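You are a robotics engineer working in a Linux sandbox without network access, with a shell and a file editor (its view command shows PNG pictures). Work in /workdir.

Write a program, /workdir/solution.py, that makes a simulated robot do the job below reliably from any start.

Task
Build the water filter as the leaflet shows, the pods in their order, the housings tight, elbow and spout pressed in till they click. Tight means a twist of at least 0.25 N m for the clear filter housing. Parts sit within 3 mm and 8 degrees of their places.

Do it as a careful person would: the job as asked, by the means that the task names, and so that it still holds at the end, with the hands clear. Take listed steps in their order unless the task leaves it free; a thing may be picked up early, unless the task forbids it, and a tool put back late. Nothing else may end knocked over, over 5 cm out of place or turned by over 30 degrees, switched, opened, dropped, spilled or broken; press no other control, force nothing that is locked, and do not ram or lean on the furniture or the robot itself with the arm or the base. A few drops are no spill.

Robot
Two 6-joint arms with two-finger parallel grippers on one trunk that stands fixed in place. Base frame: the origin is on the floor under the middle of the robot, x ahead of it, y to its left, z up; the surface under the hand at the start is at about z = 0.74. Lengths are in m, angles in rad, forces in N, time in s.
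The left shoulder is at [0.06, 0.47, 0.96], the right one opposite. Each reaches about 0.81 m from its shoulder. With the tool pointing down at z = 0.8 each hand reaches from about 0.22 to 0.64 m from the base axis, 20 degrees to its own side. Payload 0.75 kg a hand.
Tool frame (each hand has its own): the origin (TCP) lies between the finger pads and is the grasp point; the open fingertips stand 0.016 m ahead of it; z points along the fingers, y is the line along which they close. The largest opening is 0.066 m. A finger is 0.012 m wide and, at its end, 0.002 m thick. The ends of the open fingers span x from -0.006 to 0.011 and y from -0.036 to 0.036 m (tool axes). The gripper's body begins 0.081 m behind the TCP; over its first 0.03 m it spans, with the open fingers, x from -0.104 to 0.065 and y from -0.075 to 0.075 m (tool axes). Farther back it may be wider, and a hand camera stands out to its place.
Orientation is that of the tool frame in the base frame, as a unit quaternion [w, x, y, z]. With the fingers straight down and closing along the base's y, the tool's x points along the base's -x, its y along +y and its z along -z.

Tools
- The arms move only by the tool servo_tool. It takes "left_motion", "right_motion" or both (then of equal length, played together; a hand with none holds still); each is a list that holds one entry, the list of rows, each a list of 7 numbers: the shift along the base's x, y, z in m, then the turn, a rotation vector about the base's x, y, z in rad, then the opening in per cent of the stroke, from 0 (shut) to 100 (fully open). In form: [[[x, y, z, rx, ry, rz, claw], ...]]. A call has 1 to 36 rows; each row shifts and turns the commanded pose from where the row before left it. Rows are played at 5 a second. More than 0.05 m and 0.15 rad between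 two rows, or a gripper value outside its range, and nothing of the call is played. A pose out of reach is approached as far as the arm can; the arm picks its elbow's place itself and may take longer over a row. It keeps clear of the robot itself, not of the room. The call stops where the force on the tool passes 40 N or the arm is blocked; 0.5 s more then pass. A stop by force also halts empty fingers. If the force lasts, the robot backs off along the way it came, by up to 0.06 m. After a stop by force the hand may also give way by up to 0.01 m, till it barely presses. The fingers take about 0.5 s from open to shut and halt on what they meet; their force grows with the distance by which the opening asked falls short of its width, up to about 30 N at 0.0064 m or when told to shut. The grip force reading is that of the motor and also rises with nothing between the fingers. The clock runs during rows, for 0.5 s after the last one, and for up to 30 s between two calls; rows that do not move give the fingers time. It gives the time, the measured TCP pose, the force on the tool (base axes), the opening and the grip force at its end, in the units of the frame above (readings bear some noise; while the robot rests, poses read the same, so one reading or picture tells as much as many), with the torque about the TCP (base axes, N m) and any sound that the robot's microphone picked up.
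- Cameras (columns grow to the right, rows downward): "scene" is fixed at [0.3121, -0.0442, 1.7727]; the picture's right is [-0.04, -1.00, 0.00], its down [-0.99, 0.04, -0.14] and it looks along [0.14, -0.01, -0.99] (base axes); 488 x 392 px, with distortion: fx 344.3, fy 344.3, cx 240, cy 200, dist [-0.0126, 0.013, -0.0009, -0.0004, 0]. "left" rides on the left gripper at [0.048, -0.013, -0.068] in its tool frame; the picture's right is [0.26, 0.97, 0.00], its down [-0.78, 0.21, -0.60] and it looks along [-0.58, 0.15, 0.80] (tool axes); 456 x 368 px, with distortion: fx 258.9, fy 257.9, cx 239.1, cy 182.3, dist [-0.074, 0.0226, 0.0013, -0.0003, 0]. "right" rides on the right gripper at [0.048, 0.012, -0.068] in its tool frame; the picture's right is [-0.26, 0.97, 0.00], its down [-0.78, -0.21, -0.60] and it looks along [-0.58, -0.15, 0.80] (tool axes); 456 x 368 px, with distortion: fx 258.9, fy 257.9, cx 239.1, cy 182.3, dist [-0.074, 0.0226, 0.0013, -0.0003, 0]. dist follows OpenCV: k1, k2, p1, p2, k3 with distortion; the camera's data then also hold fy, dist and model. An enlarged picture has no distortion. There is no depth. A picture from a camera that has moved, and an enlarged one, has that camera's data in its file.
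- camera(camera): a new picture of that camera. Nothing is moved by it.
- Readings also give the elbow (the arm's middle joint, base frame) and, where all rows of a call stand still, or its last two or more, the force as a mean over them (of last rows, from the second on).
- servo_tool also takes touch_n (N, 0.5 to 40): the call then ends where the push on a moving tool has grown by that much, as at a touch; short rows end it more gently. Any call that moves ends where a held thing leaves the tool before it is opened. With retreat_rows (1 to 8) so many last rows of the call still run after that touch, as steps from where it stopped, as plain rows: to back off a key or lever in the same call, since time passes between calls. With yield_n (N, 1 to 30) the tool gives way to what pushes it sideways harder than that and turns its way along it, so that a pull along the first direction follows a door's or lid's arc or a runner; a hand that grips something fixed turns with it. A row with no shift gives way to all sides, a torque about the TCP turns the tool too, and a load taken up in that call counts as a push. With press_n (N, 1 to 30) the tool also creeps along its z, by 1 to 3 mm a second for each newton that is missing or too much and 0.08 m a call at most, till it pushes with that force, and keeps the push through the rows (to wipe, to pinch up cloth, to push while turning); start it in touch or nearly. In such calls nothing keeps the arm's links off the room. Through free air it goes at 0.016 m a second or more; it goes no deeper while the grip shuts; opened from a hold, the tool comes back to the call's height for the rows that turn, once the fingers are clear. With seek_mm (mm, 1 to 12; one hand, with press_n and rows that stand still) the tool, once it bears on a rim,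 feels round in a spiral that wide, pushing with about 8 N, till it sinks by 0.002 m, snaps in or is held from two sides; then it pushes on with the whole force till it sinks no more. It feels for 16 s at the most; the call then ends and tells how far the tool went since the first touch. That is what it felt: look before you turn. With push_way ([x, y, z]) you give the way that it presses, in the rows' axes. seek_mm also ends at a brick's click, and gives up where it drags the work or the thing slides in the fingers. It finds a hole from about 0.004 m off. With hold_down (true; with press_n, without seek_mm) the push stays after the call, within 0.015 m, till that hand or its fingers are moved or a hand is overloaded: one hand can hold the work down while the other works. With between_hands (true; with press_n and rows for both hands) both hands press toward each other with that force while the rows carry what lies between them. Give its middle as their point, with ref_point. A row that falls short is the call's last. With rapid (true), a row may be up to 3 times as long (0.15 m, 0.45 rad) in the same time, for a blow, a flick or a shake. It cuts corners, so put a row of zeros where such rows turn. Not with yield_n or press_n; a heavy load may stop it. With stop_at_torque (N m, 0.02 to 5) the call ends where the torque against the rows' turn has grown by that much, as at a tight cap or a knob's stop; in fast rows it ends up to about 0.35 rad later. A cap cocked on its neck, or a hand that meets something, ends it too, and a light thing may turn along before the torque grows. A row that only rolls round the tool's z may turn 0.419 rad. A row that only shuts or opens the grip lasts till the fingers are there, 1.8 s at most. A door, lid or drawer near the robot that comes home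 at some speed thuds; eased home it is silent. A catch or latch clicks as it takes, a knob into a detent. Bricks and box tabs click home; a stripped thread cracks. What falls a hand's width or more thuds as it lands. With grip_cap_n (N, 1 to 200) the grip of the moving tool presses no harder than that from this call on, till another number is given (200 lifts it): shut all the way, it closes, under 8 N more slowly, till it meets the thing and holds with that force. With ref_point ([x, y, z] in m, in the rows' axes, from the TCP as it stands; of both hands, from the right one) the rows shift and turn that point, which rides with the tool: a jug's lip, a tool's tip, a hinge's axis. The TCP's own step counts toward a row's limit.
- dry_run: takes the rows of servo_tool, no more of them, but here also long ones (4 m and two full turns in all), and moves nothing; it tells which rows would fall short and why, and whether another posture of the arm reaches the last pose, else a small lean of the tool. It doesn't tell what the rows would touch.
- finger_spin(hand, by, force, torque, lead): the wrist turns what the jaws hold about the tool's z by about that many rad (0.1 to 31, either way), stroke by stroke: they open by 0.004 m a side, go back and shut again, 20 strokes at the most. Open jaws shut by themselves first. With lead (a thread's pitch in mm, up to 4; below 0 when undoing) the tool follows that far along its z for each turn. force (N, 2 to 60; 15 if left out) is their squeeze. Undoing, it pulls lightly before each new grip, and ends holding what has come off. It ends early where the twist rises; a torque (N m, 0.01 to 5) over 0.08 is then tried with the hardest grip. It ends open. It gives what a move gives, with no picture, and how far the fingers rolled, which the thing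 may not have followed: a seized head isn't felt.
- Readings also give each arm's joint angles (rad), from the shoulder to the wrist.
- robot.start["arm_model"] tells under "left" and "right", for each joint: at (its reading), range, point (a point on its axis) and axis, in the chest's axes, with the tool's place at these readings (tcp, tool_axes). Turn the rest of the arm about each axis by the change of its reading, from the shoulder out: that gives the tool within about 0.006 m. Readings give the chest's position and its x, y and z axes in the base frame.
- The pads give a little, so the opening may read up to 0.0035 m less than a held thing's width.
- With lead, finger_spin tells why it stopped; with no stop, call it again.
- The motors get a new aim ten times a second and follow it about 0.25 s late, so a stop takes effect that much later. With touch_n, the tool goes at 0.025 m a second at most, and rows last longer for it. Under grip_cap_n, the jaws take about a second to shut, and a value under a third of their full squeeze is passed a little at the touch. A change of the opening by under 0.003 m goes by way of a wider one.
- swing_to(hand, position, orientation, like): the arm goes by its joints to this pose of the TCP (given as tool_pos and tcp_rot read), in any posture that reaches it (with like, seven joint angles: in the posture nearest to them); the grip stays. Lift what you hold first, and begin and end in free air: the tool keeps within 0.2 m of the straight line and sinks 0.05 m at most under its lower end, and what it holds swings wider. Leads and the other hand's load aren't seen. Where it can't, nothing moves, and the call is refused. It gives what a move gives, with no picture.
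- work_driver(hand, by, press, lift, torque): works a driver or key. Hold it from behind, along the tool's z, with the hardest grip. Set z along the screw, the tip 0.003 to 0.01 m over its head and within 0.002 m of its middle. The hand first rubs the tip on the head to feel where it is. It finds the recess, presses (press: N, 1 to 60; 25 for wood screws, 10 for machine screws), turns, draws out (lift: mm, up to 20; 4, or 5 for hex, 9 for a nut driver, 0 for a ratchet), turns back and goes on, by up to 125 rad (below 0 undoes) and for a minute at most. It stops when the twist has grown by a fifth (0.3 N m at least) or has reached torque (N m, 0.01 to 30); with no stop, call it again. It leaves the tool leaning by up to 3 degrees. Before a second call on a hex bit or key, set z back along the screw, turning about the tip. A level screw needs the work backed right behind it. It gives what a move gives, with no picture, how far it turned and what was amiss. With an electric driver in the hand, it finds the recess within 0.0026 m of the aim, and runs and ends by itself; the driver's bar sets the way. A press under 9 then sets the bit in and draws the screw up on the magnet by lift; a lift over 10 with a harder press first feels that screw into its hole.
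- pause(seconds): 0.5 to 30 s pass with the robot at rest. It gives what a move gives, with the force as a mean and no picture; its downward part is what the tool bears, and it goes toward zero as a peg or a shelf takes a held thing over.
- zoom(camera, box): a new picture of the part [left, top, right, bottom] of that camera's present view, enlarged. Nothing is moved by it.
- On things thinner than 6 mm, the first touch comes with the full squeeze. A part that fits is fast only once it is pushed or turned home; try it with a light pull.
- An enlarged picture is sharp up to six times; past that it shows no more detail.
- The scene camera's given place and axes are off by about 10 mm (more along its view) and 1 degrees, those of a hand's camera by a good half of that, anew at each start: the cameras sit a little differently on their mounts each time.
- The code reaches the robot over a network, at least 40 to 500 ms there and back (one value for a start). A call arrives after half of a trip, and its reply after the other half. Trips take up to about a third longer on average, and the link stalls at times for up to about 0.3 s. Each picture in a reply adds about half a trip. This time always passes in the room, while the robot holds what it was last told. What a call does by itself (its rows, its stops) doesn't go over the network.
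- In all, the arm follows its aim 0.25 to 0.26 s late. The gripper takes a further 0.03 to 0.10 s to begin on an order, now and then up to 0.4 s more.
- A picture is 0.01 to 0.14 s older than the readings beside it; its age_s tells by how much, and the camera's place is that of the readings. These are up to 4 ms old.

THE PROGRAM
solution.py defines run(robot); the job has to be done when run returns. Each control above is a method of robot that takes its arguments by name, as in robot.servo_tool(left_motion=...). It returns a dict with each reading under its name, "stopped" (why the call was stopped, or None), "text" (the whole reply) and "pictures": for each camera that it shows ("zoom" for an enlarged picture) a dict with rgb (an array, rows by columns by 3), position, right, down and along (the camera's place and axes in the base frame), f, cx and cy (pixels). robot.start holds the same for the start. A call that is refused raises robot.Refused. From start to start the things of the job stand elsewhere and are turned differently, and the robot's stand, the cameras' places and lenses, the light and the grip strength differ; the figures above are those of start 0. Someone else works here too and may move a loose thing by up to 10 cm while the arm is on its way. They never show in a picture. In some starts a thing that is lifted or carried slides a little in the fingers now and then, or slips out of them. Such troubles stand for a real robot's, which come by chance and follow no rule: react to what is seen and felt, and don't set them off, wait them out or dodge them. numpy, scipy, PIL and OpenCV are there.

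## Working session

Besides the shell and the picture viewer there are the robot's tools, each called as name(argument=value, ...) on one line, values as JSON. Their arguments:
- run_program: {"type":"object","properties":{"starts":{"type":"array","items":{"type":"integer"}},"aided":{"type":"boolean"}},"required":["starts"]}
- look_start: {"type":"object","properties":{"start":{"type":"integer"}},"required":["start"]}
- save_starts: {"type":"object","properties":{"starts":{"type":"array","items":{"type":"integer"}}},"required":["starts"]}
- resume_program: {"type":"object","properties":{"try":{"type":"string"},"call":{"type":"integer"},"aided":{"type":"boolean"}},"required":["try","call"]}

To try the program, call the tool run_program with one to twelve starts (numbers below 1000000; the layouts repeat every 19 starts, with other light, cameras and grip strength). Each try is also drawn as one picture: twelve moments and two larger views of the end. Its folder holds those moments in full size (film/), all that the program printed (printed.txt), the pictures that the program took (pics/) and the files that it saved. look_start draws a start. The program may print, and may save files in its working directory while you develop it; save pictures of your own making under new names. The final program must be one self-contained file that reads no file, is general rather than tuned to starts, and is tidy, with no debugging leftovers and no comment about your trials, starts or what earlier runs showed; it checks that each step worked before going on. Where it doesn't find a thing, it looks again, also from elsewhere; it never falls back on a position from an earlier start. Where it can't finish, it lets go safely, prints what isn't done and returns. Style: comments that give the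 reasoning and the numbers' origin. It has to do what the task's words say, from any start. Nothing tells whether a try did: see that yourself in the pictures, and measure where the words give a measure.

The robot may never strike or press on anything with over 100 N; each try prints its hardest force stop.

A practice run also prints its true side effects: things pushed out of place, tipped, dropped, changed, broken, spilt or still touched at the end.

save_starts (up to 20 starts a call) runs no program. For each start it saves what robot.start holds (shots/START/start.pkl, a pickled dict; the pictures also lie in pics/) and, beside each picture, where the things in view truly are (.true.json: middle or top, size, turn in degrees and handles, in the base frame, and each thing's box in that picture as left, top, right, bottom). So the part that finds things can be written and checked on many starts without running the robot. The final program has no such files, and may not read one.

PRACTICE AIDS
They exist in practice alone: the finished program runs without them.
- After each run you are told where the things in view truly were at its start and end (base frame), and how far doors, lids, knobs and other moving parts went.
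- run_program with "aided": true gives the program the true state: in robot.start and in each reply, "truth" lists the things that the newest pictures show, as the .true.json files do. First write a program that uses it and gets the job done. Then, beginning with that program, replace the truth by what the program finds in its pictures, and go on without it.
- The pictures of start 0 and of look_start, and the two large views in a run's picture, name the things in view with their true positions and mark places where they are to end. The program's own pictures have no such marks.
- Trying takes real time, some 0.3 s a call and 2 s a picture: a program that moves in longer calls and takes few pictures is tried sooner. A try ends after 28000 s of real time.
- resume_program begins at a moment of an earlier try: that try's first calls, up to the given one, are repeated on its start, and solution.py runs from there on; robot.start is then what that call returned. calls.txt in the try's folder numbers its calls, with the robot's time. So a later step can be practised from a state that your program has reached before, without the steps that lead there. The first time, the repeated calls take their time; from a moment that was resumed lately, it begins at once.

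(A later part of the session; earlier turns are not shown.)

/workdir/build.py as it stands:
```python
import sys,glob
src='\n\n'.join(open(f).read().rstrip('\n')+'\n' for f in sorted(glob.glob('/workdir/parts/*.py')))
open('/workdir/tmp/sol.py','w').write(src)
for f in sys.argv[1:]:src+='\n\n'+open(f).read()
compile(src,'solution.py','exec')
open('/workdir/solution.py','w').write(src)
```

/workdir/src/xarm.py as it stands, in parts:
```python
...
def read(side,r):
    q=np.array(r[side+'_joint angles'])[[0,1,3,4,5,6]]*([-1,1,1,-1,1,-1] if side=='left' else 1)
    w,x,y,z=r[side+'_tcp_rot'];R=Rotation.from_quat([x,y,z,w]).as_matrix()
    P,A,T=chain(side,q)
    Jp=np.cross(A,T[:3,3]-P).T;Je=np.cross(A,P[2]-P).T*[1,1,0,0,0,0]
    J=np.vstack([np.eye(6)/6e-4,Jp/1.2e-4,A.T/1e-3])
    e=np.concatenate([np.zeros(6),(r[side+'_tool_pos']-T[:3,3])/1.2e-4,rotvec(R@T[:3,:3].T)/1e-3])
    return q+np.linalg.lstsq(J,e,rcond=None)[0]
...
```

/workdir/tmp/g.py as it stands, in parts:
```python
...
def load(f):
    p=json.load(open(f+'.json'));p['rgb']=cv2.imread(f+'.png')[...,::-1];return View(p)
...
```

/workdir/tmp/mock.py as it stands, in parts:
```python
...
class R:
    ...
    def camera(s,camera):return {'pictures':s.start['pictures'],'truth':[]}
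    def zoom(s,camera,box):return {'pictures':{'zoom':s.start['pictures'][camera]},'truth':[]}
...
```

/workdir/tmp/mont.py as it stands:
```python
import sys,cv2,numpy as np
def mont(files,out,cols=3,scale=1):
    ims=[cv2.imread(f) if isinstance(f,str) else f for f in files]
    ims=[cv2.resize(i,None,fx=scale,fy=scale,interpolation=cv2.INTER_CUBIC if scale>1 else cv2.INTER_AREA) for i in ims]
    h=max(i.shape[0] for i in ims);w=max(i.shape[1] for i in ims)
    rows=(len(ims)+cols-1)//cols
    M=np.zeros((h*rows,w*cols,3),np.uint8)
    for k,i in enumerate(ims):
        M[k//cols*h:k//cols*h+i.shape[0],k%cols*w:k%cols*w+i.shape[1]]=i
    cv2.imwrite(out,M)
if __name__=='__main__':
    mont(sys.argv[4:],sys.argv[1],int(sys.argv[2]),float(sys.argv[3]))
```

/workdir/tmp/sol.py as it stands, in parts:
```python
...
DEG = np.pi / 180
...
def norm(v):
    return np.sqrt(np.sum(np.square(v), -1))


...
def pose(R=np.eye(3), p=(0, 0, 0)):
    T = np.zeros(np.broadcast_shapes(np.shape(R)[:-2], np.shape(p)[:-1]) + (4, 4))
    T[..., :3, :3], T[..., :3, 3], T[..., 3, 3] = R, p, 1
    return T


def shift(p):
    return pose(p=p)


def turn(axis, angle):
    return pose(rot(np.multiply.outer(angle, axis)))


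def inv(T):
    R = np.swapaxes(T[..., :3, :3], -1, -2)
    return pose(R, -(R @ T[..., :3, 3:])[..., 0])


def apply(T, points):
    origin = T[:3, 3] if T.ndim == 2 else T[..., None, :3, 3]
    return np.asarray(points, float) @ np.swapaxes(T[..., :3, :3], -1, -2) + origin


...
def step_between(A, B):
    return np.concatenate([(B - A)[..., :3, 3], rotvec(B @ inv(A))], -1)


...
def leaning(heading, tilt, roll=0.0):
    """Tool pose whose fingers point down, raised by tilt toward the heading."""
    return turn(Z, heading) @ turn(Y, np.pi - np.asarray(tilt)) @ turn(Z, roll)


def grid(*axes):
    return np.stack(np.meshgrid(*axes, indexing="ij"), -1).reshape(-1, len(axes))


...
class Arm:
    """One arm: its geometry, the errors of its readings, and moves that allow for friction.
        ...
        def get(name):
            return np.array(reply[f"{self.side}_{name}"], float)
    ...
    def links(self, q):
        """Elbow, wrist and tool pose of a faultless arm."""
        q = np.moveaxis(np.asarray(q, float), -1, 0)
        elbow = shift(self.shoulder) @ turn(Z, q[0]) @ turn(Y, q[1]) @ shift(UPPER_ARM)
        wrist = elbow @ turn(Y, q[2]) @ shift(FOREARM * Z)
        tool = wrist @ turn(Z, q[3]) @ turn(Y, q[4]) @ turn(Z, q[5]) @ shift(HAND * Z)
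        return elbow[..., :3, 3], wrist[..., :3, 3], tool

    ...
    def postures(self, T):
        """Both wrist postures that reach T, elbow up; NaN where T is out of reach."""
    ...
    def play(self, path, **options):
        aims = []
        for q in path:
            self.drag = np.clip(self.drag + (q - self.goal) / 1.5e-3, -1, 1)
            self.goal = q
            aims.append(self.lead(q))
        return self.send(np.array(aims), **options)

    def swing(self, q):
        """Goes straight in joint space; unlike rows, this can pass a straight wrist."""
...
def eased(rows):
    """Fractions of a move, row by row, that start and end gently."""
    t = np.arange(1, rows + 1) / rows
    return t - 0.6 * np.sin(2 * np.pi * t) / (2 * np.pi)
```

View /workdir/tmp/a.png

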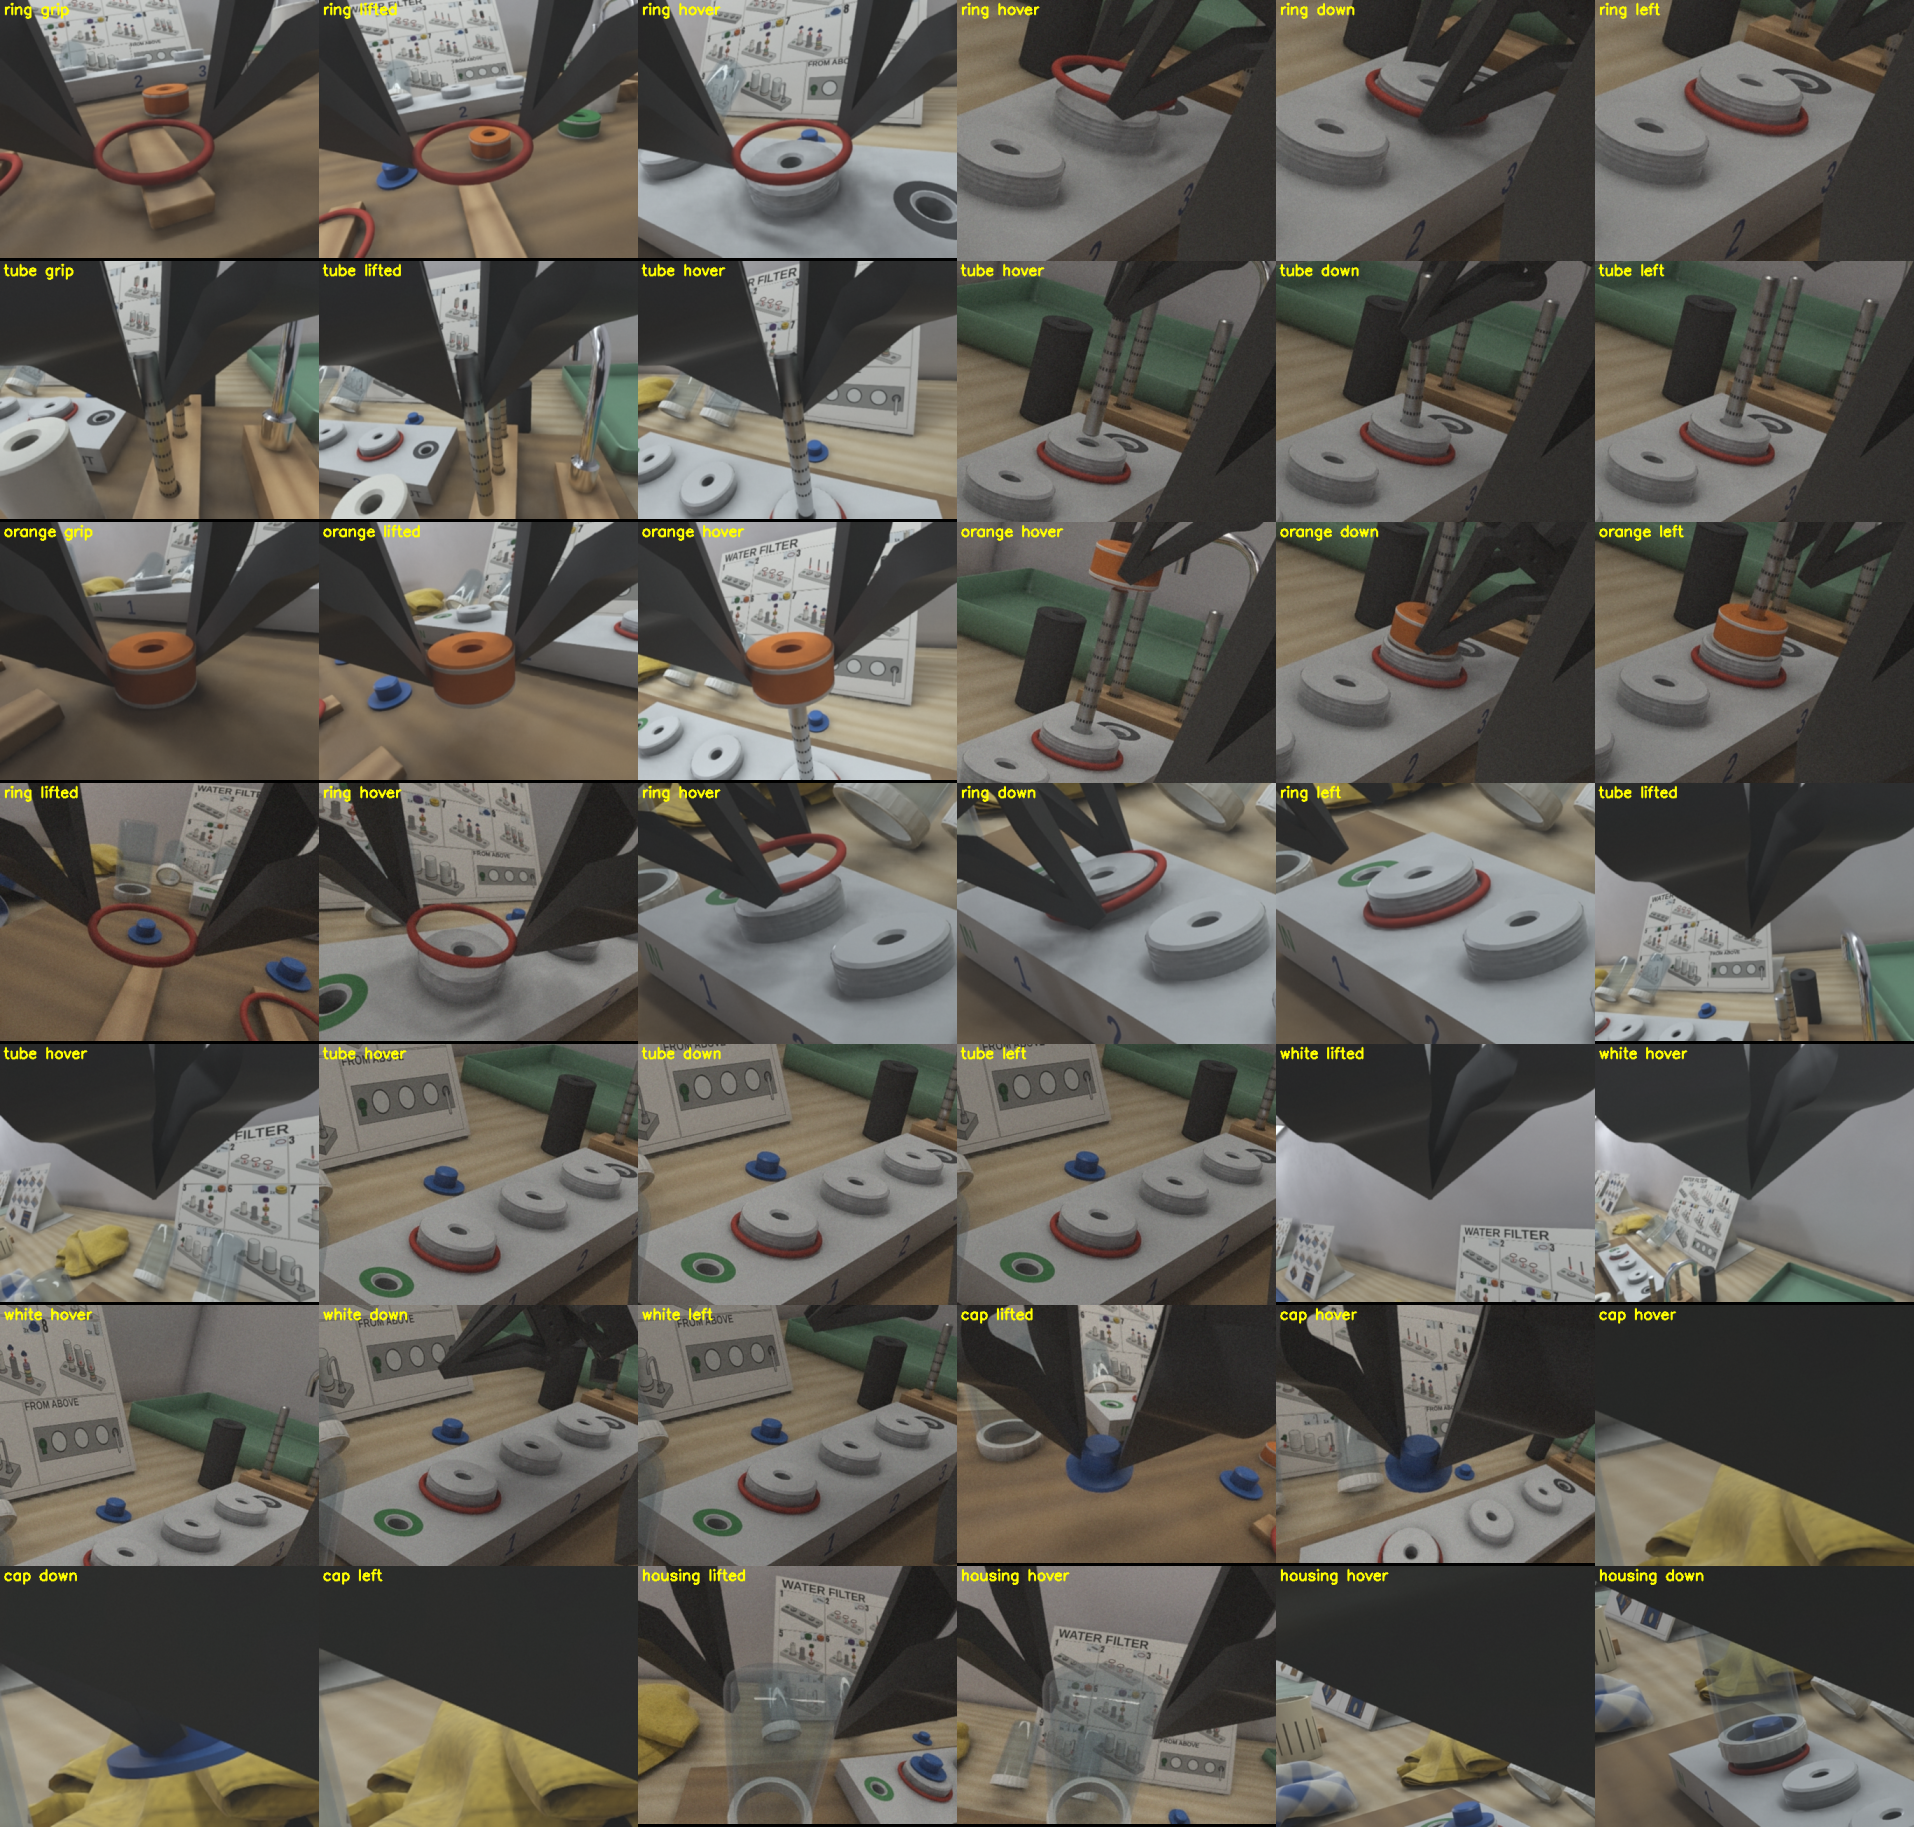

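```bash
cd /workdir
cat > exp/d1.py <<'E'
import sys,pickle
def run(robot):
    sys.stdout=open('log.txt','w',buffering=1)
    A={h:Arm(robot,h) for h in('left','right')};out={'start':robot.start,'tiles':[],'cal':[],'park':[]}
    def tr(r):
        t=r.get('truth');return t['things'] if isinstance(t,dict) else t
    def park(a):return a.postures(shift([.34,.48*a.sign,1.0])@leaning(-68*DEG*a.sign,45*DEG))[0]
    def glide(a,q):
        s=step_between(a.links(a.goal)[2],a.links(q)[2]);n=int(1.6*max(norm(s[:3])/.049,norm(s[3:])/.148,np.abs(q-a.goal).max()/.2))+2
        a.play(a.goal+np.outer(eased(n),q-a.goal));print(a.side,n,q.round(2),((a.q-q)*1e3).round(),a.reply['stopped'])
    for a in A.values():a.swing(park(a));print(a.q.round(2))
    c=robot.start['pictures']['scene'];T=pose(np.array([c['right'],c['down'],c['along']]).T,c['position'])
    def px(P):
        v=apply(inv(T),P);return v[:,:2]/v[:,2:]*c['f']+[c['cx'],c['cy']]
    r=robot.camera(camera='scene');out['full']=(r['pictures']['scene'],tr(r))
    t=[x['centre'] for x in tr(r) if 'tube' in x['name']];t=min(t) if t else [.48,-.265];C=np.array([t[0]+.068,t[1]+.235,.7817]);out['C']=C
    u=px(C+grid([-.31,.27],[-.39,.37],[-.03]));lo,hi=np.maximum(u.min(0),0),np.minimum(u.max(0),[488,392]);size=np.ceil((hi-lo)/2+3)
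    for k in grid([0,1],[0,1]):
        a=np.floor(lo+k*(hi-lo-size));r=robot.zoom(camera='scene',box=[int(x) for x in(*a,*(a+size))]);out['tiles'].append((r['pictures']['zoom'],tr(r)))
    u=px(np.vstack([C+grid([.12],[-.26,.33],[-.04]),C+grid([.32],[-.26,.33],[.28])]));lo,hi=np.maximum(u.min(0),0),np.minimum(u.max(0),[488,392])
    out['leaf']=robot.zoom(camera='scene',box=[int(x) for x in(*lo,*hi)])['pictures']['zoom']
    for h,a in A.items():
        r=robot.camera(camera=h);out['park'].append((h,a.q.copy(),r['pictures'][h],tr(r)))
        for bearing,reach,z,off,roll in((-10,.47,.98,.09,-25),(-30,.33,1.03,.06,25),(-55,.36,.98,.06,-30),(-65,.50,.98,.0,15),(-45,.48,1.03,.04,50),(-38,.54,.98,.09,-10),(-22,.54,.98,.11,-55),(-5,.55,1.0,.09,10)):
            p=a.shoulder+apply(turn(Z,bearing*DEG*a.sign),reach*X);p[2]=z;d=C+off*a.sign*Y-p
            tilt=max(np.arctan2(norm(d[:2]),-d[2])-20*DEG,15*DEG)
            q=a.postures(shift(p)@leaning(np.arctan2(d[1],d[0]),tilt,roll*DEG*a.sign))[0]
            glide(a,q);r=robot.camera(camera=h);out['cal'].append((h,a.q.copy(),r['pictures'][h],tr(r)))
        glide(a,park(a))
    pickle.dump(out,open('out.pkl','wb'))
E
python build.py exp/d1.py && python tmp/mock.py; cat tmp/mock/log.txt
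```

```text
[ 0.56 -0.22  2.22 -0.79  1.38  2.  ]
[-0.56 -0.22  2.22  0.79  1.38 -2.  ]
left 8 [ 0.1   0.38  1.46 -0.7   1.37  1.32] [-4. 17. -7.  3. -3. -4.] None
left 8 [-0.33 -0.4   2.18 -0.42  0.9   1.23] [-4. -4. 10.  3. -3. -4.] None
left 25 [-1.18 -0.24  2.25  0.66  0.71 -1.65] [-4. 23. 10.  3. -3. -4.] None
left 8 [-1.35  0.34  1.5   0.62  1.13 -1.14] [-4. 17. -8. -3.  3.  4.] None
left 17 [-0.8   0.21  1.43  0.04  1.2   0.75] [  4. -10.  -8.  -3.   3.   4.] None
left 11 [-0.64  0.48  1.18 -0.07  1.23  0.09] [ 4. 15. -8. -3.  3. -4.] None
left 6 [-0.24  0.61  0.99 -0.41  1.48  0.47] [ 4. 15. -8. -3.  3.  4.] None
left 15 [ 0.13  1.04  0.2  -0.73  2.01  1.76] [ 4.  5. 10. -0. -3. 10.] None
left 18 [ 0.56 -0.21  2.21 -0.79  1.39  1.99] [ 4. -4. 11. -3. -3.  4.] None
right 8 [-0.06  0.36  1.45  0.6   1.35 -1.25] [ 4. 17. -8. -3. -3.  4.] None
right 8 [ 0.4  -0.39  2.15  0.26  0.91 -0.96] [ 4. -4. 10. -3. -3.  4.] None
right 24 [ 1.22 -0.18  2.18 -0.67  0.86  1.83] [ 4. 23. 10. -3. -3.  4.] None
right 8 [ 1.36  0.42  1.37 -0.62  1.3   1.3 ] [ 4. 17. -8.  3.  3. -4.] None
right 15 [ 0.83  0.25  1.36 -0.12  1.29 -0.41] [ -4. -10.  -8.   3.  -3.  -4.] None
right 14 [ 0.7   0.49  1.16 -0.11  1.25  0.63] [-4. 15. -8.  3. -3.  4.] None
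right 10 [ 0.29  0.64  0.9   0.26  1.55 -0.42] [-4. 15. -8.  3.  3. -4.] NoneWARN 9 left [ 0.09760415  0.99095927  0.27300229 -0.69821014  1.95241642  1.62359154]
WARN 9 left [ 0.11503503  1.01127533  0.23629467 -0.7134286   1.97721799  1.68425859]
WARN 9 left [ 0.12789692  1.02627111  0.20921028 -0.72465801  1.99551857  1.7290236 ]
WARN 9 left [ 0.13825813  1.02987694  0.20451299 -0.73100996  2.00383418  1.7714611 ]
WARN 10 left [ 0.1479059   0.98157919  0.25139428 -0.73500993  1.9900407   1.77040999]
numpy/linalg/_linalg.py:2431: RuntimeWarning: invalid value encountered in det
  r = _umath_linalg.det(a, signature=signature)
Traceback (most recent call last):
  File "/workdir/tmp/mock.py", line 25, in <module>
    r=R();S['run'](r);print('mock ok',r.n,'calls',file=sys.stderr)
          ~~~~~~~~^^^
  File "/workdir/solution.py", line 313, in run
    glide(a,q);r=robot.camera(camera=h);out['cal'].append((h,a.q.copy(),r['pictures'][h],tr(r)))
    ~~~~~^^^^^
  File "/workdir/solution.py", line 294, in glide
    s=step_between(a.links(a.goal)[2],a.links(q)[2]);n=int(1.6*max(norm(s[:3])/.049,norm(s[3:])/.148,np.abs(q-a.goal).max()/.2))+2
  File "/workdir/solution.py", line 73, in step_between
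    return np.concatenate([(B - A)[..., :3, 3], rotvec(B @ inv(A))], -1)
                                                ~~~~~~^^^^^^^^^^^^
  File "/workdir/solution.py", line 39, in rotvec
    return Rotation.from_matrix(R[..., :3, :3]).as_rotvec()
           ~~~~~~~~~~~~~~~~~~~~^^^^^^^^^^^^^^^^
  File "scipy/spatial/transform/_rotation.pyx", line 1159, in scipy.spatial.transform._rotation.Rotation.from_matrix
numpy.linalg.LinAlgError: SVD did not converge
```

```bash
cd /workdir && python - <<'E'
s=open('exp/d1.py').read()
a=s.index('((-10,.47');b=s.index(':\n            p=a.sh')
s=s[:a]+'((-10,.47,.98,.09,-25),(-30,.33,1.03,.06,25),(-45,.48,1.03,.04,50),(-65,.50,.98,.0,15),(-55,.36,.98,.06,-30),(-38,.54,.98,.09,-40),(-22,.54,.98,.11,-55),(-10,.52,1.0,.09,15))'+s[b:]
open('exp/d1.py','w').write(s)
E
python build.py exp/d1.py && python tmp/mock.py; cut -c1-50 tmp/mock/log.txt
```

```text
[ 0.56 -0.22  2.22 -0.79  1.38  2.  ]
[-0.56 -0.22  2.22  0.79  1.38 -2.  ]
left 8 [ 0.1   0.38  1.46 -0.7   1.37  1.32] [-4. 
left 8 [-0.33 -0.4   2.18 -0.42  0.9   1.23] [-4. 
left 8 [-0.8   0.21  1.43  0.04  1.2   0.75] [-4. 
left 17 [-1.35  0.34  1.5   0.62  1.13 -1.14] [-4.
left 8 [-1.18 -0.24  2.25  0.66  0.71 -1.65] [ 4. 
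left 11 [-0.64  0.48  1.18 -0.07  1.23 -0.43] [ 4.
left 9 [-0.24  0.61  0.99 -0.41  1.48  0.47] [ 4. 
left 15 [ 0.05  0.61  0.98 -0.62  1.62  1.95] [ 4.
left 11 [ 0.56 -0.21  2.21 -0.79  1.39  1.99] [ 4.
right 8 [-0.06  0.36  1.45  0.6   1.35 -1.25] [ 4.
right 8 [ 0.4  -0.39  2.15  0.26  0.91 -0.96] [ 4.
right 8 [ 0.83  0.25  1.36 -0.12  1.29 -0.41] [ 4.
right 15 [ 1.36  0.42  1.37 -0.62  1.3   1.3 ] [ 4
right 8 [ 1.22 -0.18  2.18 -0.67  0.86  1.83] [-4.
right 10 [ 0.7   0.49  1.16 -0.11  1.25  1.15] [-4
right 14 [ 0.29  0.64  0.9   0.26  1.55 -0.42] [-4
right 15 [-0.02  0.61  0.95  0.52  1.63 -1.93] [ -
right 12 [-0.56 -0.21  2.21  0.79  1.39 -1.99] [-4mock ok 20 calls
```

run_program(starts=[0,2,3,12], aided=true)

```text
start 0: the program ran to its end; ended at 57 s after 44 calls; force stops 0; side effects: none; picture: runs/019_start0/film.png
truly, at the start (base frame, m): red sealing ring middle [0.34, 0.17, 0.762], turned -90.0 degrees; steel core tube middle [0.48, -0.265, 0.809], turned -90.0 degrees; blue end cap middle [0.408, 0.05, 0.76], turned -2.0 degrees; red sealing ring middle [0.34, 0.08, 0.762], turned -90.0 degrees; steel core tube middle [0.533, -0.265, 0.809], turned -90.0 degrees; blue end cap middle [0.661, -0.091, 0.748], turned 107.0 degrees; red sealing ring middle [0.34, -0.01, 0.762], turned -90.0 degrees; steel core tube middle [0.586, -0.265, 0.809], turned -90.0 degrees; blue end cap middle [0.422, 0.187, 0.76], turned -47.0 degrees; white cartridge middle [0.454, -0.207, 0.792], turned -115.0 degrees; black cartridge middle [0.651, -0.282, 0.78], turned -22.0 degrees; orange mineral pod middle [0.415, -0.039, 0.762], turned -53.0 degrees; green mineral pod middle [0.411, -0.136, 0.762], turned 149.0 degrees; yellow mineral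 pod middle [0.401, -0.272, 0.762], turned 3.0 degrees; purple mineral pod middle [0.32, -0.266, 0.762], turned -38.0 degrees; clear filter housing middle [0.709, 0.08, 0.796], turned -21.0 degrees
truly, at the end (base frame, m): red sealing ring middle [0.34, 0.17, 0.762], turned -90.0 degrees; steel core tube middle [0.48, -0.265, 0.809], turned -90.0 degrees; blue end cap middle [0.408, 0.05, 0.76], turned -2.0 degrees; red sealing ring middle [0.34, 0.08, 0.762], turned -90.0 degrees; steel core tube middle [0.533, -0.265, 0.809], turned -90.0 degrees; blue end cap middle [0.661, -0.091, 0.748], turned 107.0 degrees; red sealing ring middle [0.34, -0.01, 0.762], turned -90.0 degrees; steel core tube middle [0.586, -0.265, 0.809], turned -90.0 degrees; blue end cap middle [0.422, 0.187, 0.76], turned -47.0 degrees; white cartridge middle [0.454, -0.207, 0.792], turned -115.0 degrees; black cartridge middle [0.651, -0.282, 0.78], turned -22.0 degrees; orange mineral pod middle [0.415, -0.039, 0.762], turned -53.0 degrees; green mineral pod middle [0.411, -0.136, 0.762], turned 149.0 degrees; yellow mineral pod middle [0.401, -0.272, 0.762], turned 3.0 degrees; purple mineral pod middle [0.32, -0.266, 0.762], turned -38.0 degrees; clear filter housing middle [0.709, 0.08, 0.796], turned -21.0 degrees

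start 2: the program ran to its end; ended at 69 s after 44 calls; force stops 0; side effects: none; picture: runs/019_start2/film.png
truly, at the start (base frame, m): red sealing ring middle [0.34, 0.17, 0.762], turned -90.0 degrees; steel core tube middle [0.48, -0.265, 0.809], turned -90.0 degrees; blue end cap middle [0.411, 0.146, 0.76], turned 134.0 degrees; red sealing ring middle [0.34, 0.08, 0.762], turned -90.0 degrees; steel core tube middle [0.533, -0.265, 0.809], turned -90.0 degrees; blue end cap middle [0.589, 0.182, 0.76], turned -12.0 degrees; red sealing ring middle [0.34, -0.01, 0.762], turned -90.0 degrees; steel core tube middle [0.586, -0.265, 0.809], turned -90.0 degrees; blue end cap middle [0.419, -0.117, 0.76], turned -139.0 degrees; white cartridge middle [0.683, -0.258, 0.759], turned 92.0 degrees; black cartridge middle [0.691, -0.173, 0.76], turned 90.0 degrees; orange mineral pod middle [0.278, -0.189, 0.757], turned 35.0 degrees; green mineral pod middle [0.278, -0.094, 0.757], turned 102.0 degrees; yellow mineral pod middle [0.361, -0.237, 0.762], turned 42.0 degrees; purple mineral pod middle [0.432, -0.261, 0.762], turned -9.0 degrees; clear filter housing middle [0.471, 0.247, 0.808], turned 1.0 degrees
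truly, at the end (base frame, m): red sealing ring middle [0.34, 0.17, 0.762], turned -90.0 degrees; steel core tube middle [0.48, -0.265, 0.809], turned -90.0 degrees; blue end cap middle [0.411, 0.146, 0.76], turned 134.0 degrees; red sealing ring middle [0.34, 0.08, 0.762], turned -90.0 degrees; steel core tube middle [0.533, -0.265, 0.809], turned -90.0 degrees; blue end cap middle [0.589, 0.182, 0.76], turned -12.0 degrees; red sealing ring middle [0.34, -0.01, 0.762], turned -90.0 degrees; steel core tube middle [0.586, -0.265, 0.809], turned -90.0 degrees; blue end cap middle [0.419, -0.117, 0.76], turned -139.0 degrees; white cartridge middle [0.683, -0.258, 0.759], turned 92.0 degrees; black cartridge middle [0.691, -0.173, 0.76], turned 90.0 degrees; orange mineral pod middle [0.278, -0.189, 0.757], turned 35.0 degrees; green mineral pod middle [0.278, -0.094, 0.757], turned 102.0 degrees; yellow mineral pod middle [0.361, -0.237, 0.762], turned 42.0 degrees; purple mineral pod middle [0.432, -0.261, 0.762], turned -9.0 degrees; clear filter housing middle [0.471, 0.247, 0.808], turned 1.0 degrees

start 3: the program ran to its end; ended at 65 s after 44 calls; force stops 0; side effects: none; picture: runs/019_start3/film.png
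truly, at the start (base frame, m): red sealing ring middle [0.34, 0.17, 0.762], turned -90.0 degrees; steel core tube middle [0.48, -0.265, 0.809], turned -90.0 degrees; blue end cap middle [0.332, 0.26, 0.76], turned 129.0 degrees; red sealing ring middle [0.34, 0.08, 0.762], turned -90.0 degrees; steel core tube middle [0.533, -0.265, 0.809], turned -90.0 degrees; blue end cap middle [0.585, 0.196, 0.76], turned -10.0 degrees; red sealing ring middle [0.34, -0.01, 0.762], turned -90.0 degrees; steel core tube middle [0.586, -0.265, 0.809], turned -90.0 degrees; blue end cap middle [0.268, -0.039, 0.748], turned 31.0 degrees; white cartridge middle [0.401, -0.272, 0.792], turned -18.0 degrees; black cartridge middle [0.661, -0.102, 0.78], turned 137.0 degrees; orange mineral pod middle [0.355, -0.078, 0.762], turned -158.0 degrees; green mineral pod middle [0.46, -0.161, 0.762], turned -116.0 degrees; yellow mineral pod middle [0.279, -0.305, 0.757], turned -107.0 degrees; purple mineral pod middle [0.456, -0.037, 0.762], turned -95.0 degrees; clear filter housing middle [0.533, 0.285, 0.808], turned -103.0 degrees
truly, at the end (base frame, m): red sealing ring middle [0.34, 0.17, 0.762], turned -90.0 degrees; steel core tube middle [0.48, -0.265, 0.809], turned -90.0 degrees; blue end cap middle [0.332, 0.26, 0.76], turned 129.0 degrees; red sealing ring middle [0.34, 0.08, 0.762], turned -90.0 degrees; steel core tube middle [0.533, -0.265, 0.809], turned -90.0 degrees; blue end cap middle [0.585, 0.196, 0.76], turned -10.0 degrees; red sealing ring middle [0.34, -0.01, 0.762], turned -90.0 degrees; steel core tube middle [0.586, -0.265, 0.809], turned -90.0 degrees; blue end cap middle [0.268, -0.039, 0.748], turned 31.0 degrees; white cartridge middle [0.401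, -0.272, 0.792], turned -18.0 degrees; black cartridge middle [0.661, -0.102, 0.78], turned 137.0 degrees; orange mineral pod middle [0.355, -0.078, 0.762], turned -158.0 degrees; green mineral pod middle [0.46, -0.161, 0.762], turned -116.0 degrees; yellow mineral pod middle [0.279, -0.305, 0.757], turned -107.0 degrees; purple mineral pod middle [0.456, -0.037, 0.762], turned -95.0 degrees; clear filter housing middle [0.533, 0.285, 0.808], turned -103.0 degrees

start 12: the program ran to its end; ended at 63 s after 44 calls; force stops 0; side effects: none; picture: runs/019_start12/film.png
truly, at the start (base frame, m): red sealing ring middle [0.34, 0.12, 0.762], turned -90.0 degrees; steel core tube middle [0.48, -0.315, 0.809], turned -90.0 degrees; red sealing ring middle [0.34, 0.03, 0.762], turned -90.0 degrees; steel core tube middle [0.533, -0.315, 0.809], turned -90.0 degrees; blue end cap middle [0.275, -0.018, 0.754], turned 83.0 degrees; red sealing ring middle [0.34, -0.06, 0.762], turned -90.0 degrees; steel core tube middle [0.586, -0.315, 0.809], turned -90.0 degrees; blue end cap middle [0.272, -0.138, 0.748], turned -60.0 degrees; white cartridge middle [0.696, -0.391, 0.759], turned -88.0 degrees; black cartridge middle [0.426, 0.035, 0.792], turned -6.0 degrees; orange mineral pod middle [0.282, -0.374, 0.759], turned 102.0 degrees; green mineral pod middle [0.439, 0.102, 0.762], turned -86.0 degrees; yellow mineral pod middle [0.402, -0.312, 0.762], turned 146.0 degrees; purple mineral pod middle [0.367, -0.192, 0.762], turned 89.0 degrees; clear filter housing middle [0.709, 0.2, 0.768], turned -83.0 degrees; clear filter housing middle [0.42, -0.109, 0.808], turned 115.0 degrees
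truly, at the end (base frame, m): red sealing ring middle [0.34, 0.12, 0.762], turned -90.0 degrees; steel core tube middle [0.48, -0.315, 0.809], turned -90.0 degrees; blue end cap middle [0.477, 0.227, 0.76], turned -126.0 degrees; red sealing ring middle [0.34, 0.03, 0.762], turned -90.0 degrees; steel core tube middle [0.533, -0.315, 0.809], turned -90.0 degrees; blue end cap middle [0.275, -0.018, 0.754], turned 83.0 degrees; red sealing ring middle [0.34, -0.06, 0.762], turned -90.0 degrees; steel core tube middle [0.586, -0.315, 0.809], turned -90.0 degrees; blue end cap middle [0.272, -0.138, 0.748], turned -60.0 degrees; white cartridge middle [0.696, -0.391, 0.759], turned -88.0 degrees; black cartridge middle [0.426, 0.035, 0.792], turned -6.0 degrees; orange mineral pod middle [0.282, -0.374, 0.759], turned 102.0 degrees; green mineral pod middle [0.439, 0.102, 0.762], turned -86.0 degrees; yellow mineral pod middle [0.402, -0.312, 0.762], turned 146.0 degrees; purple mineral pod middle [0.367, -0.192, 0.762], turned 89.0 degrees; clear filter housing middle [0.709, 0.2, 0.768], turned -83.0 degrees
```

```bash
cd /workdir && cat > tmp/v2.py <<'E'
import pickle,cv2,numpy as np,sys
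sys.path.insert(0,'tmp')
from mont import mont
ims=[]
for s in (2,12):
    o=pickle.load(open(f'runs/019_start{s}/out.pkl','rb'))
    b=lambda p:np.asarray(p['rgb'],np.uint8)[...,::-1]
    ims+=[b(p) for p,t in o['tiles']]+[b(o['leaf'])]
    print([(np.shape(p['rgb']),p['f'],p['cx'],p['cy']) for p,t in o['tiles']])
ims+=[b(p[2])[::-1,::-1] for p in o['park']+o['cal'][:8]]
mont(ims,'tmp/a.png',5,.8)
E
python tmp/v2.py; cat runs/019_start2/log.txt | head -11
```

```text
[((392, 488, 3), 925.8, 532.0, 379.8), ((392, 488, 3), 923.6, 531.4, 6.7), ((392, 488, 3), 925.8, 151.6, 379.9), ((392, 488, 3), 924.1, 151.6, 6.7)]
[((392, 488, 3), 969.4, 349.0, 353.9), ((392, 488, 3), 966.8, 348.9, -22.2), ((392, 488, 3), 968.1, -47.2, 353.7), ((392, 488, 3), 965.4, -46.7, -22.2)]
[ 0.55 -0.22  2.22 -0.78  1.38  1.99]
[-0.55 -0.22  2.22  0.78  1.38 -1.99]
left 8 [ 0.1   0.38  1.46 -0.7   1.37  1.32] [ 3.  6.  1.  5. -3.  2.] None
left 8 [-0.33 -0.4   2.18 -0.42  0.9   1.23] [-3. -4.  1.  4. -2. -0.] None
left 8 [-0.8   0.21  1.43  0.04  1.2   0.75] [-6.  3.  2. -1.  4. -2.] None
left 17 [-1.35  0.34  1.5   0.62  1.13 -1.14] [-1.  9.  7. -6.  3.  6.] None
left 8 [-1.18 -0.24  2.25  0.66  0.71 -1.65] [ 4. -9.  2. -7.  1. 13.] None
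left 11 [-0.64  0.48  1.18 -0.07  1.23 -0.43] [ 0. -3. 10.  2. -1. -1.] None
left 9 [-0.24  0.61  0.99 -0.41  1.48  0.47] [ 2.  5. -2.  4.  4. -4.] None
left 15 [ 0.05  0.61  0.98 -0.62  1.62  1.95] [ 0.  6. -4.  6.  6. -3.] None
left 11 [ 0.56 -0.21  2.21 -0.79  1.39  1.99] [-2. -6.  4.  7. -3.  3.] None
```

View /workdir/tmp/a.png

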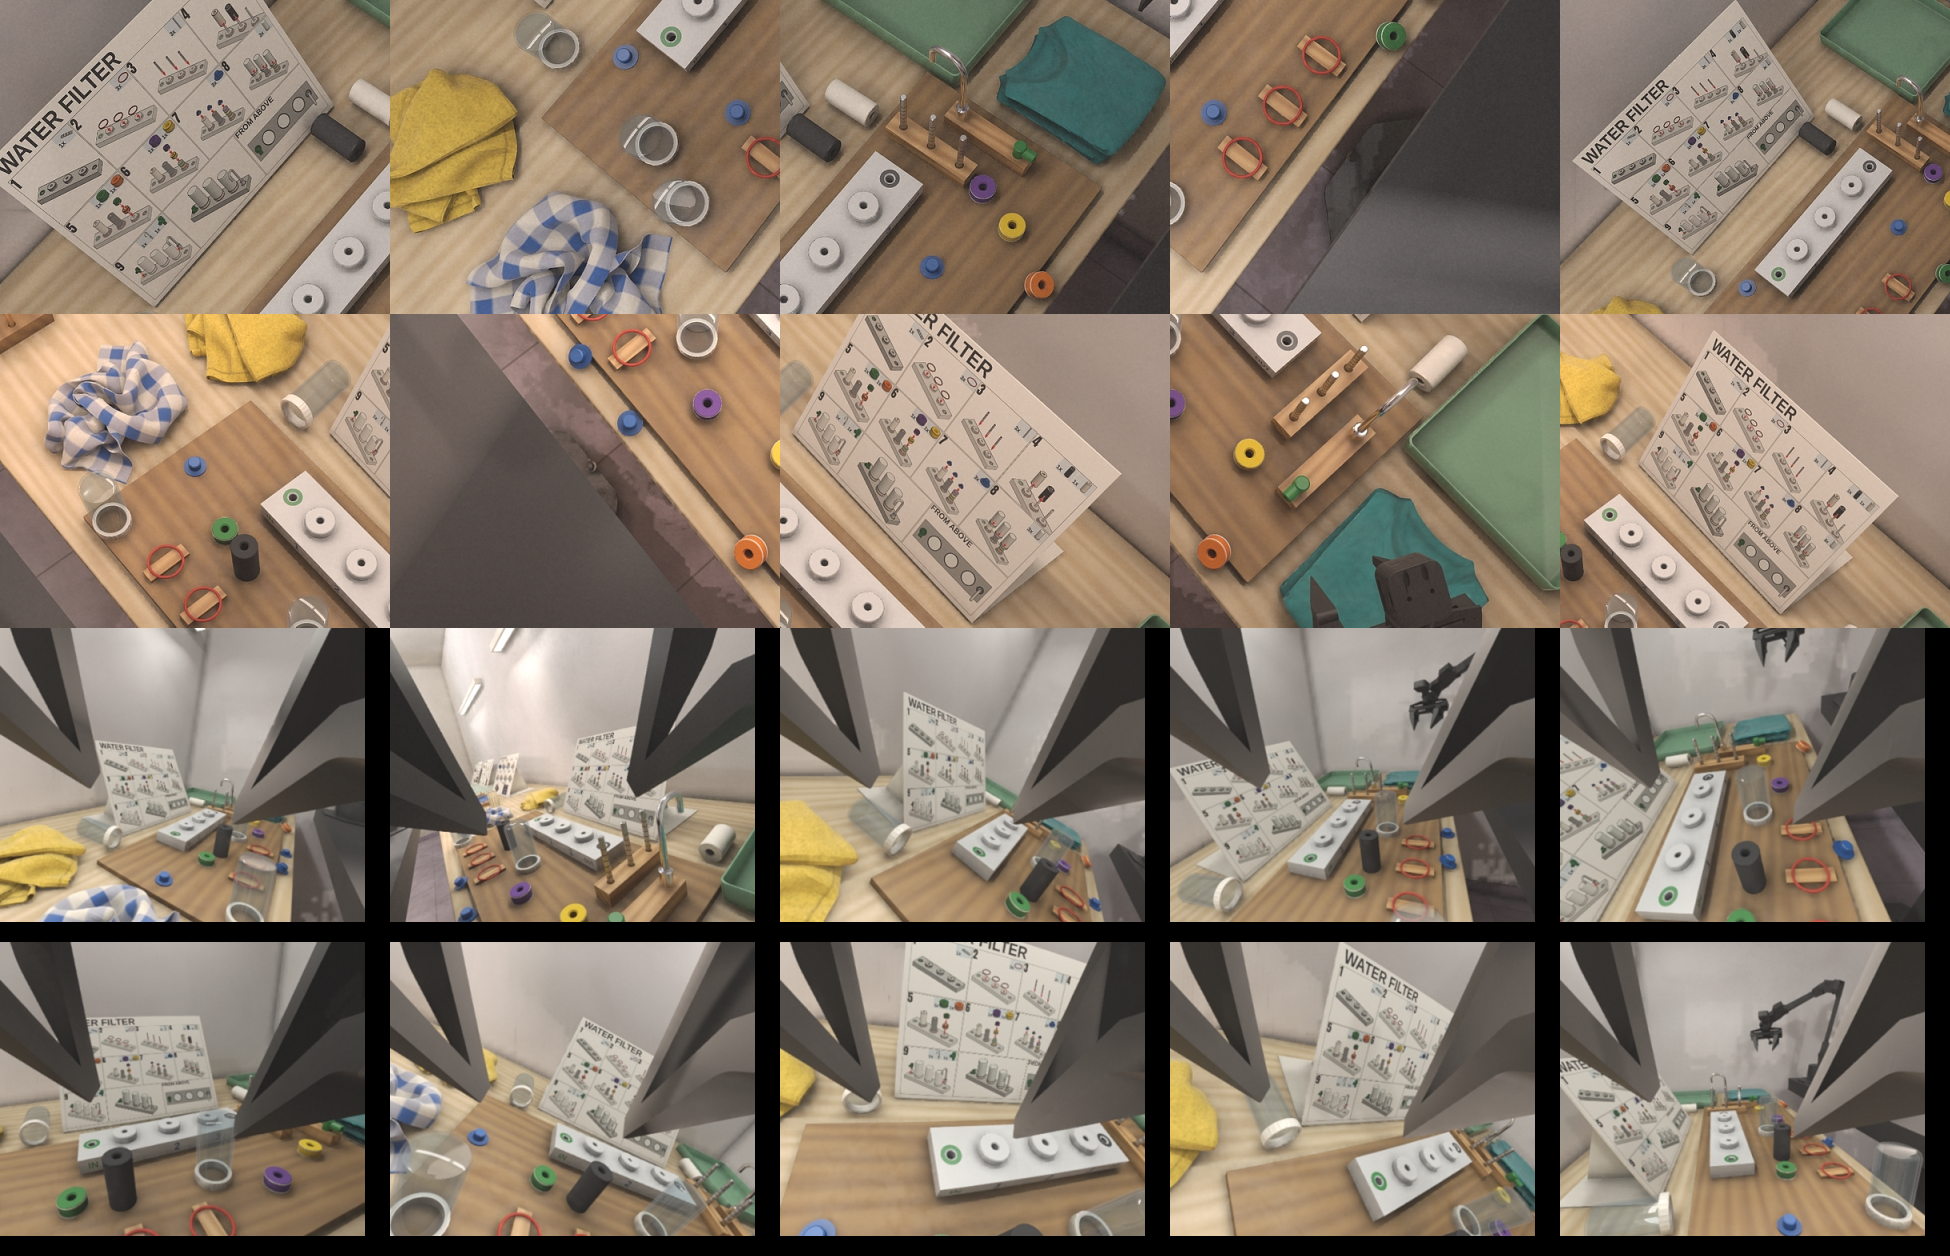

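```bash
cd /workdir && python - <<'E'
import cv2,sys,glob,pickle,numpy as np
sys.path.insert(0,'tmp')
from mont import mont
for d in ('011_start0','012_start0','017_start0','018_start0'):
    print(d,[(f[-7:-4],)+pickle.load(open(f,'rb'))[:2] for f in sorted(glob.glob(f'runs/{d}/p0*.pkl'))])
c=lambda f,x,y,w=190,h=170:cv2.resize(np.clip(cv2.imread(f)[y:y+h,x:x+w]*1.4,0,255).astype(np.uint8),None,fx=2.5,fy=2.5,interpolation=cv2.INTER_CUBIC)
mont([c('runs/009_start0/x012.png',130,125),c('runs/009_start0/x015.png',160,0),c('runs/010_start0/x016.png',110,140),c('runs/009_start0/x011.png',130,0)],'tmp/a.png',4)
E
```

```text
011_start0 [('000', 'right', 's0'), ('001', 'right', 's2'), ('002', 'right', 's4'), ('003', 'right', 's6'), ('004', 'right', 's8'), ('005', 'right', 's10'), ('006', 'right', 's12')]
012_start0 [('000', 'right', 's0'), ('001', 'right', 's1'), ('002', 'right', 's2'), ('003', 'right', 's3'), ('004', 'right', 's4'), ('005', 'right', 's5'), ('006', 'right', 's6'), ('007', 'right', 's7'), ('008', 'right', 's8')]
017_start0 [('000', 'right', 'tube lifted'), ('001', 'right', 'tube hover'), ('002', 'left', 'tube hover'), ('003', 'left', 'tube down'), ('004', 'left', 'tube left'), ('005', 'right', 'white lifted'), ('006', 'right', 'white hover'), ('007', 'left', 'white hover'), ('008', 'left', 'white down'), ('009', 'left', 'white left'), ('010', 'right', 'cap lifted'), ('011', 'right', 'cap hover'), ('012', 'left', 'cap hover'), ('013', 'left', 'cap down'), ('014', 'left', 'cap left'), ('015', 'right', 'elbow'), ('016', 'left', 'elbow'), ('017', 'right', 'spout')]
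018_start0 [('000', 'right', 'spout hover'), ('001', 'scene', 'hover'), ('002', 'right', 'spout 0'), ('003', 'right', 'open'), ('004', 'right', 'F9'), ('005', 'right', 'F26'), ('006', 'right', 'left'), ('007', 'scene', 'left')]
```

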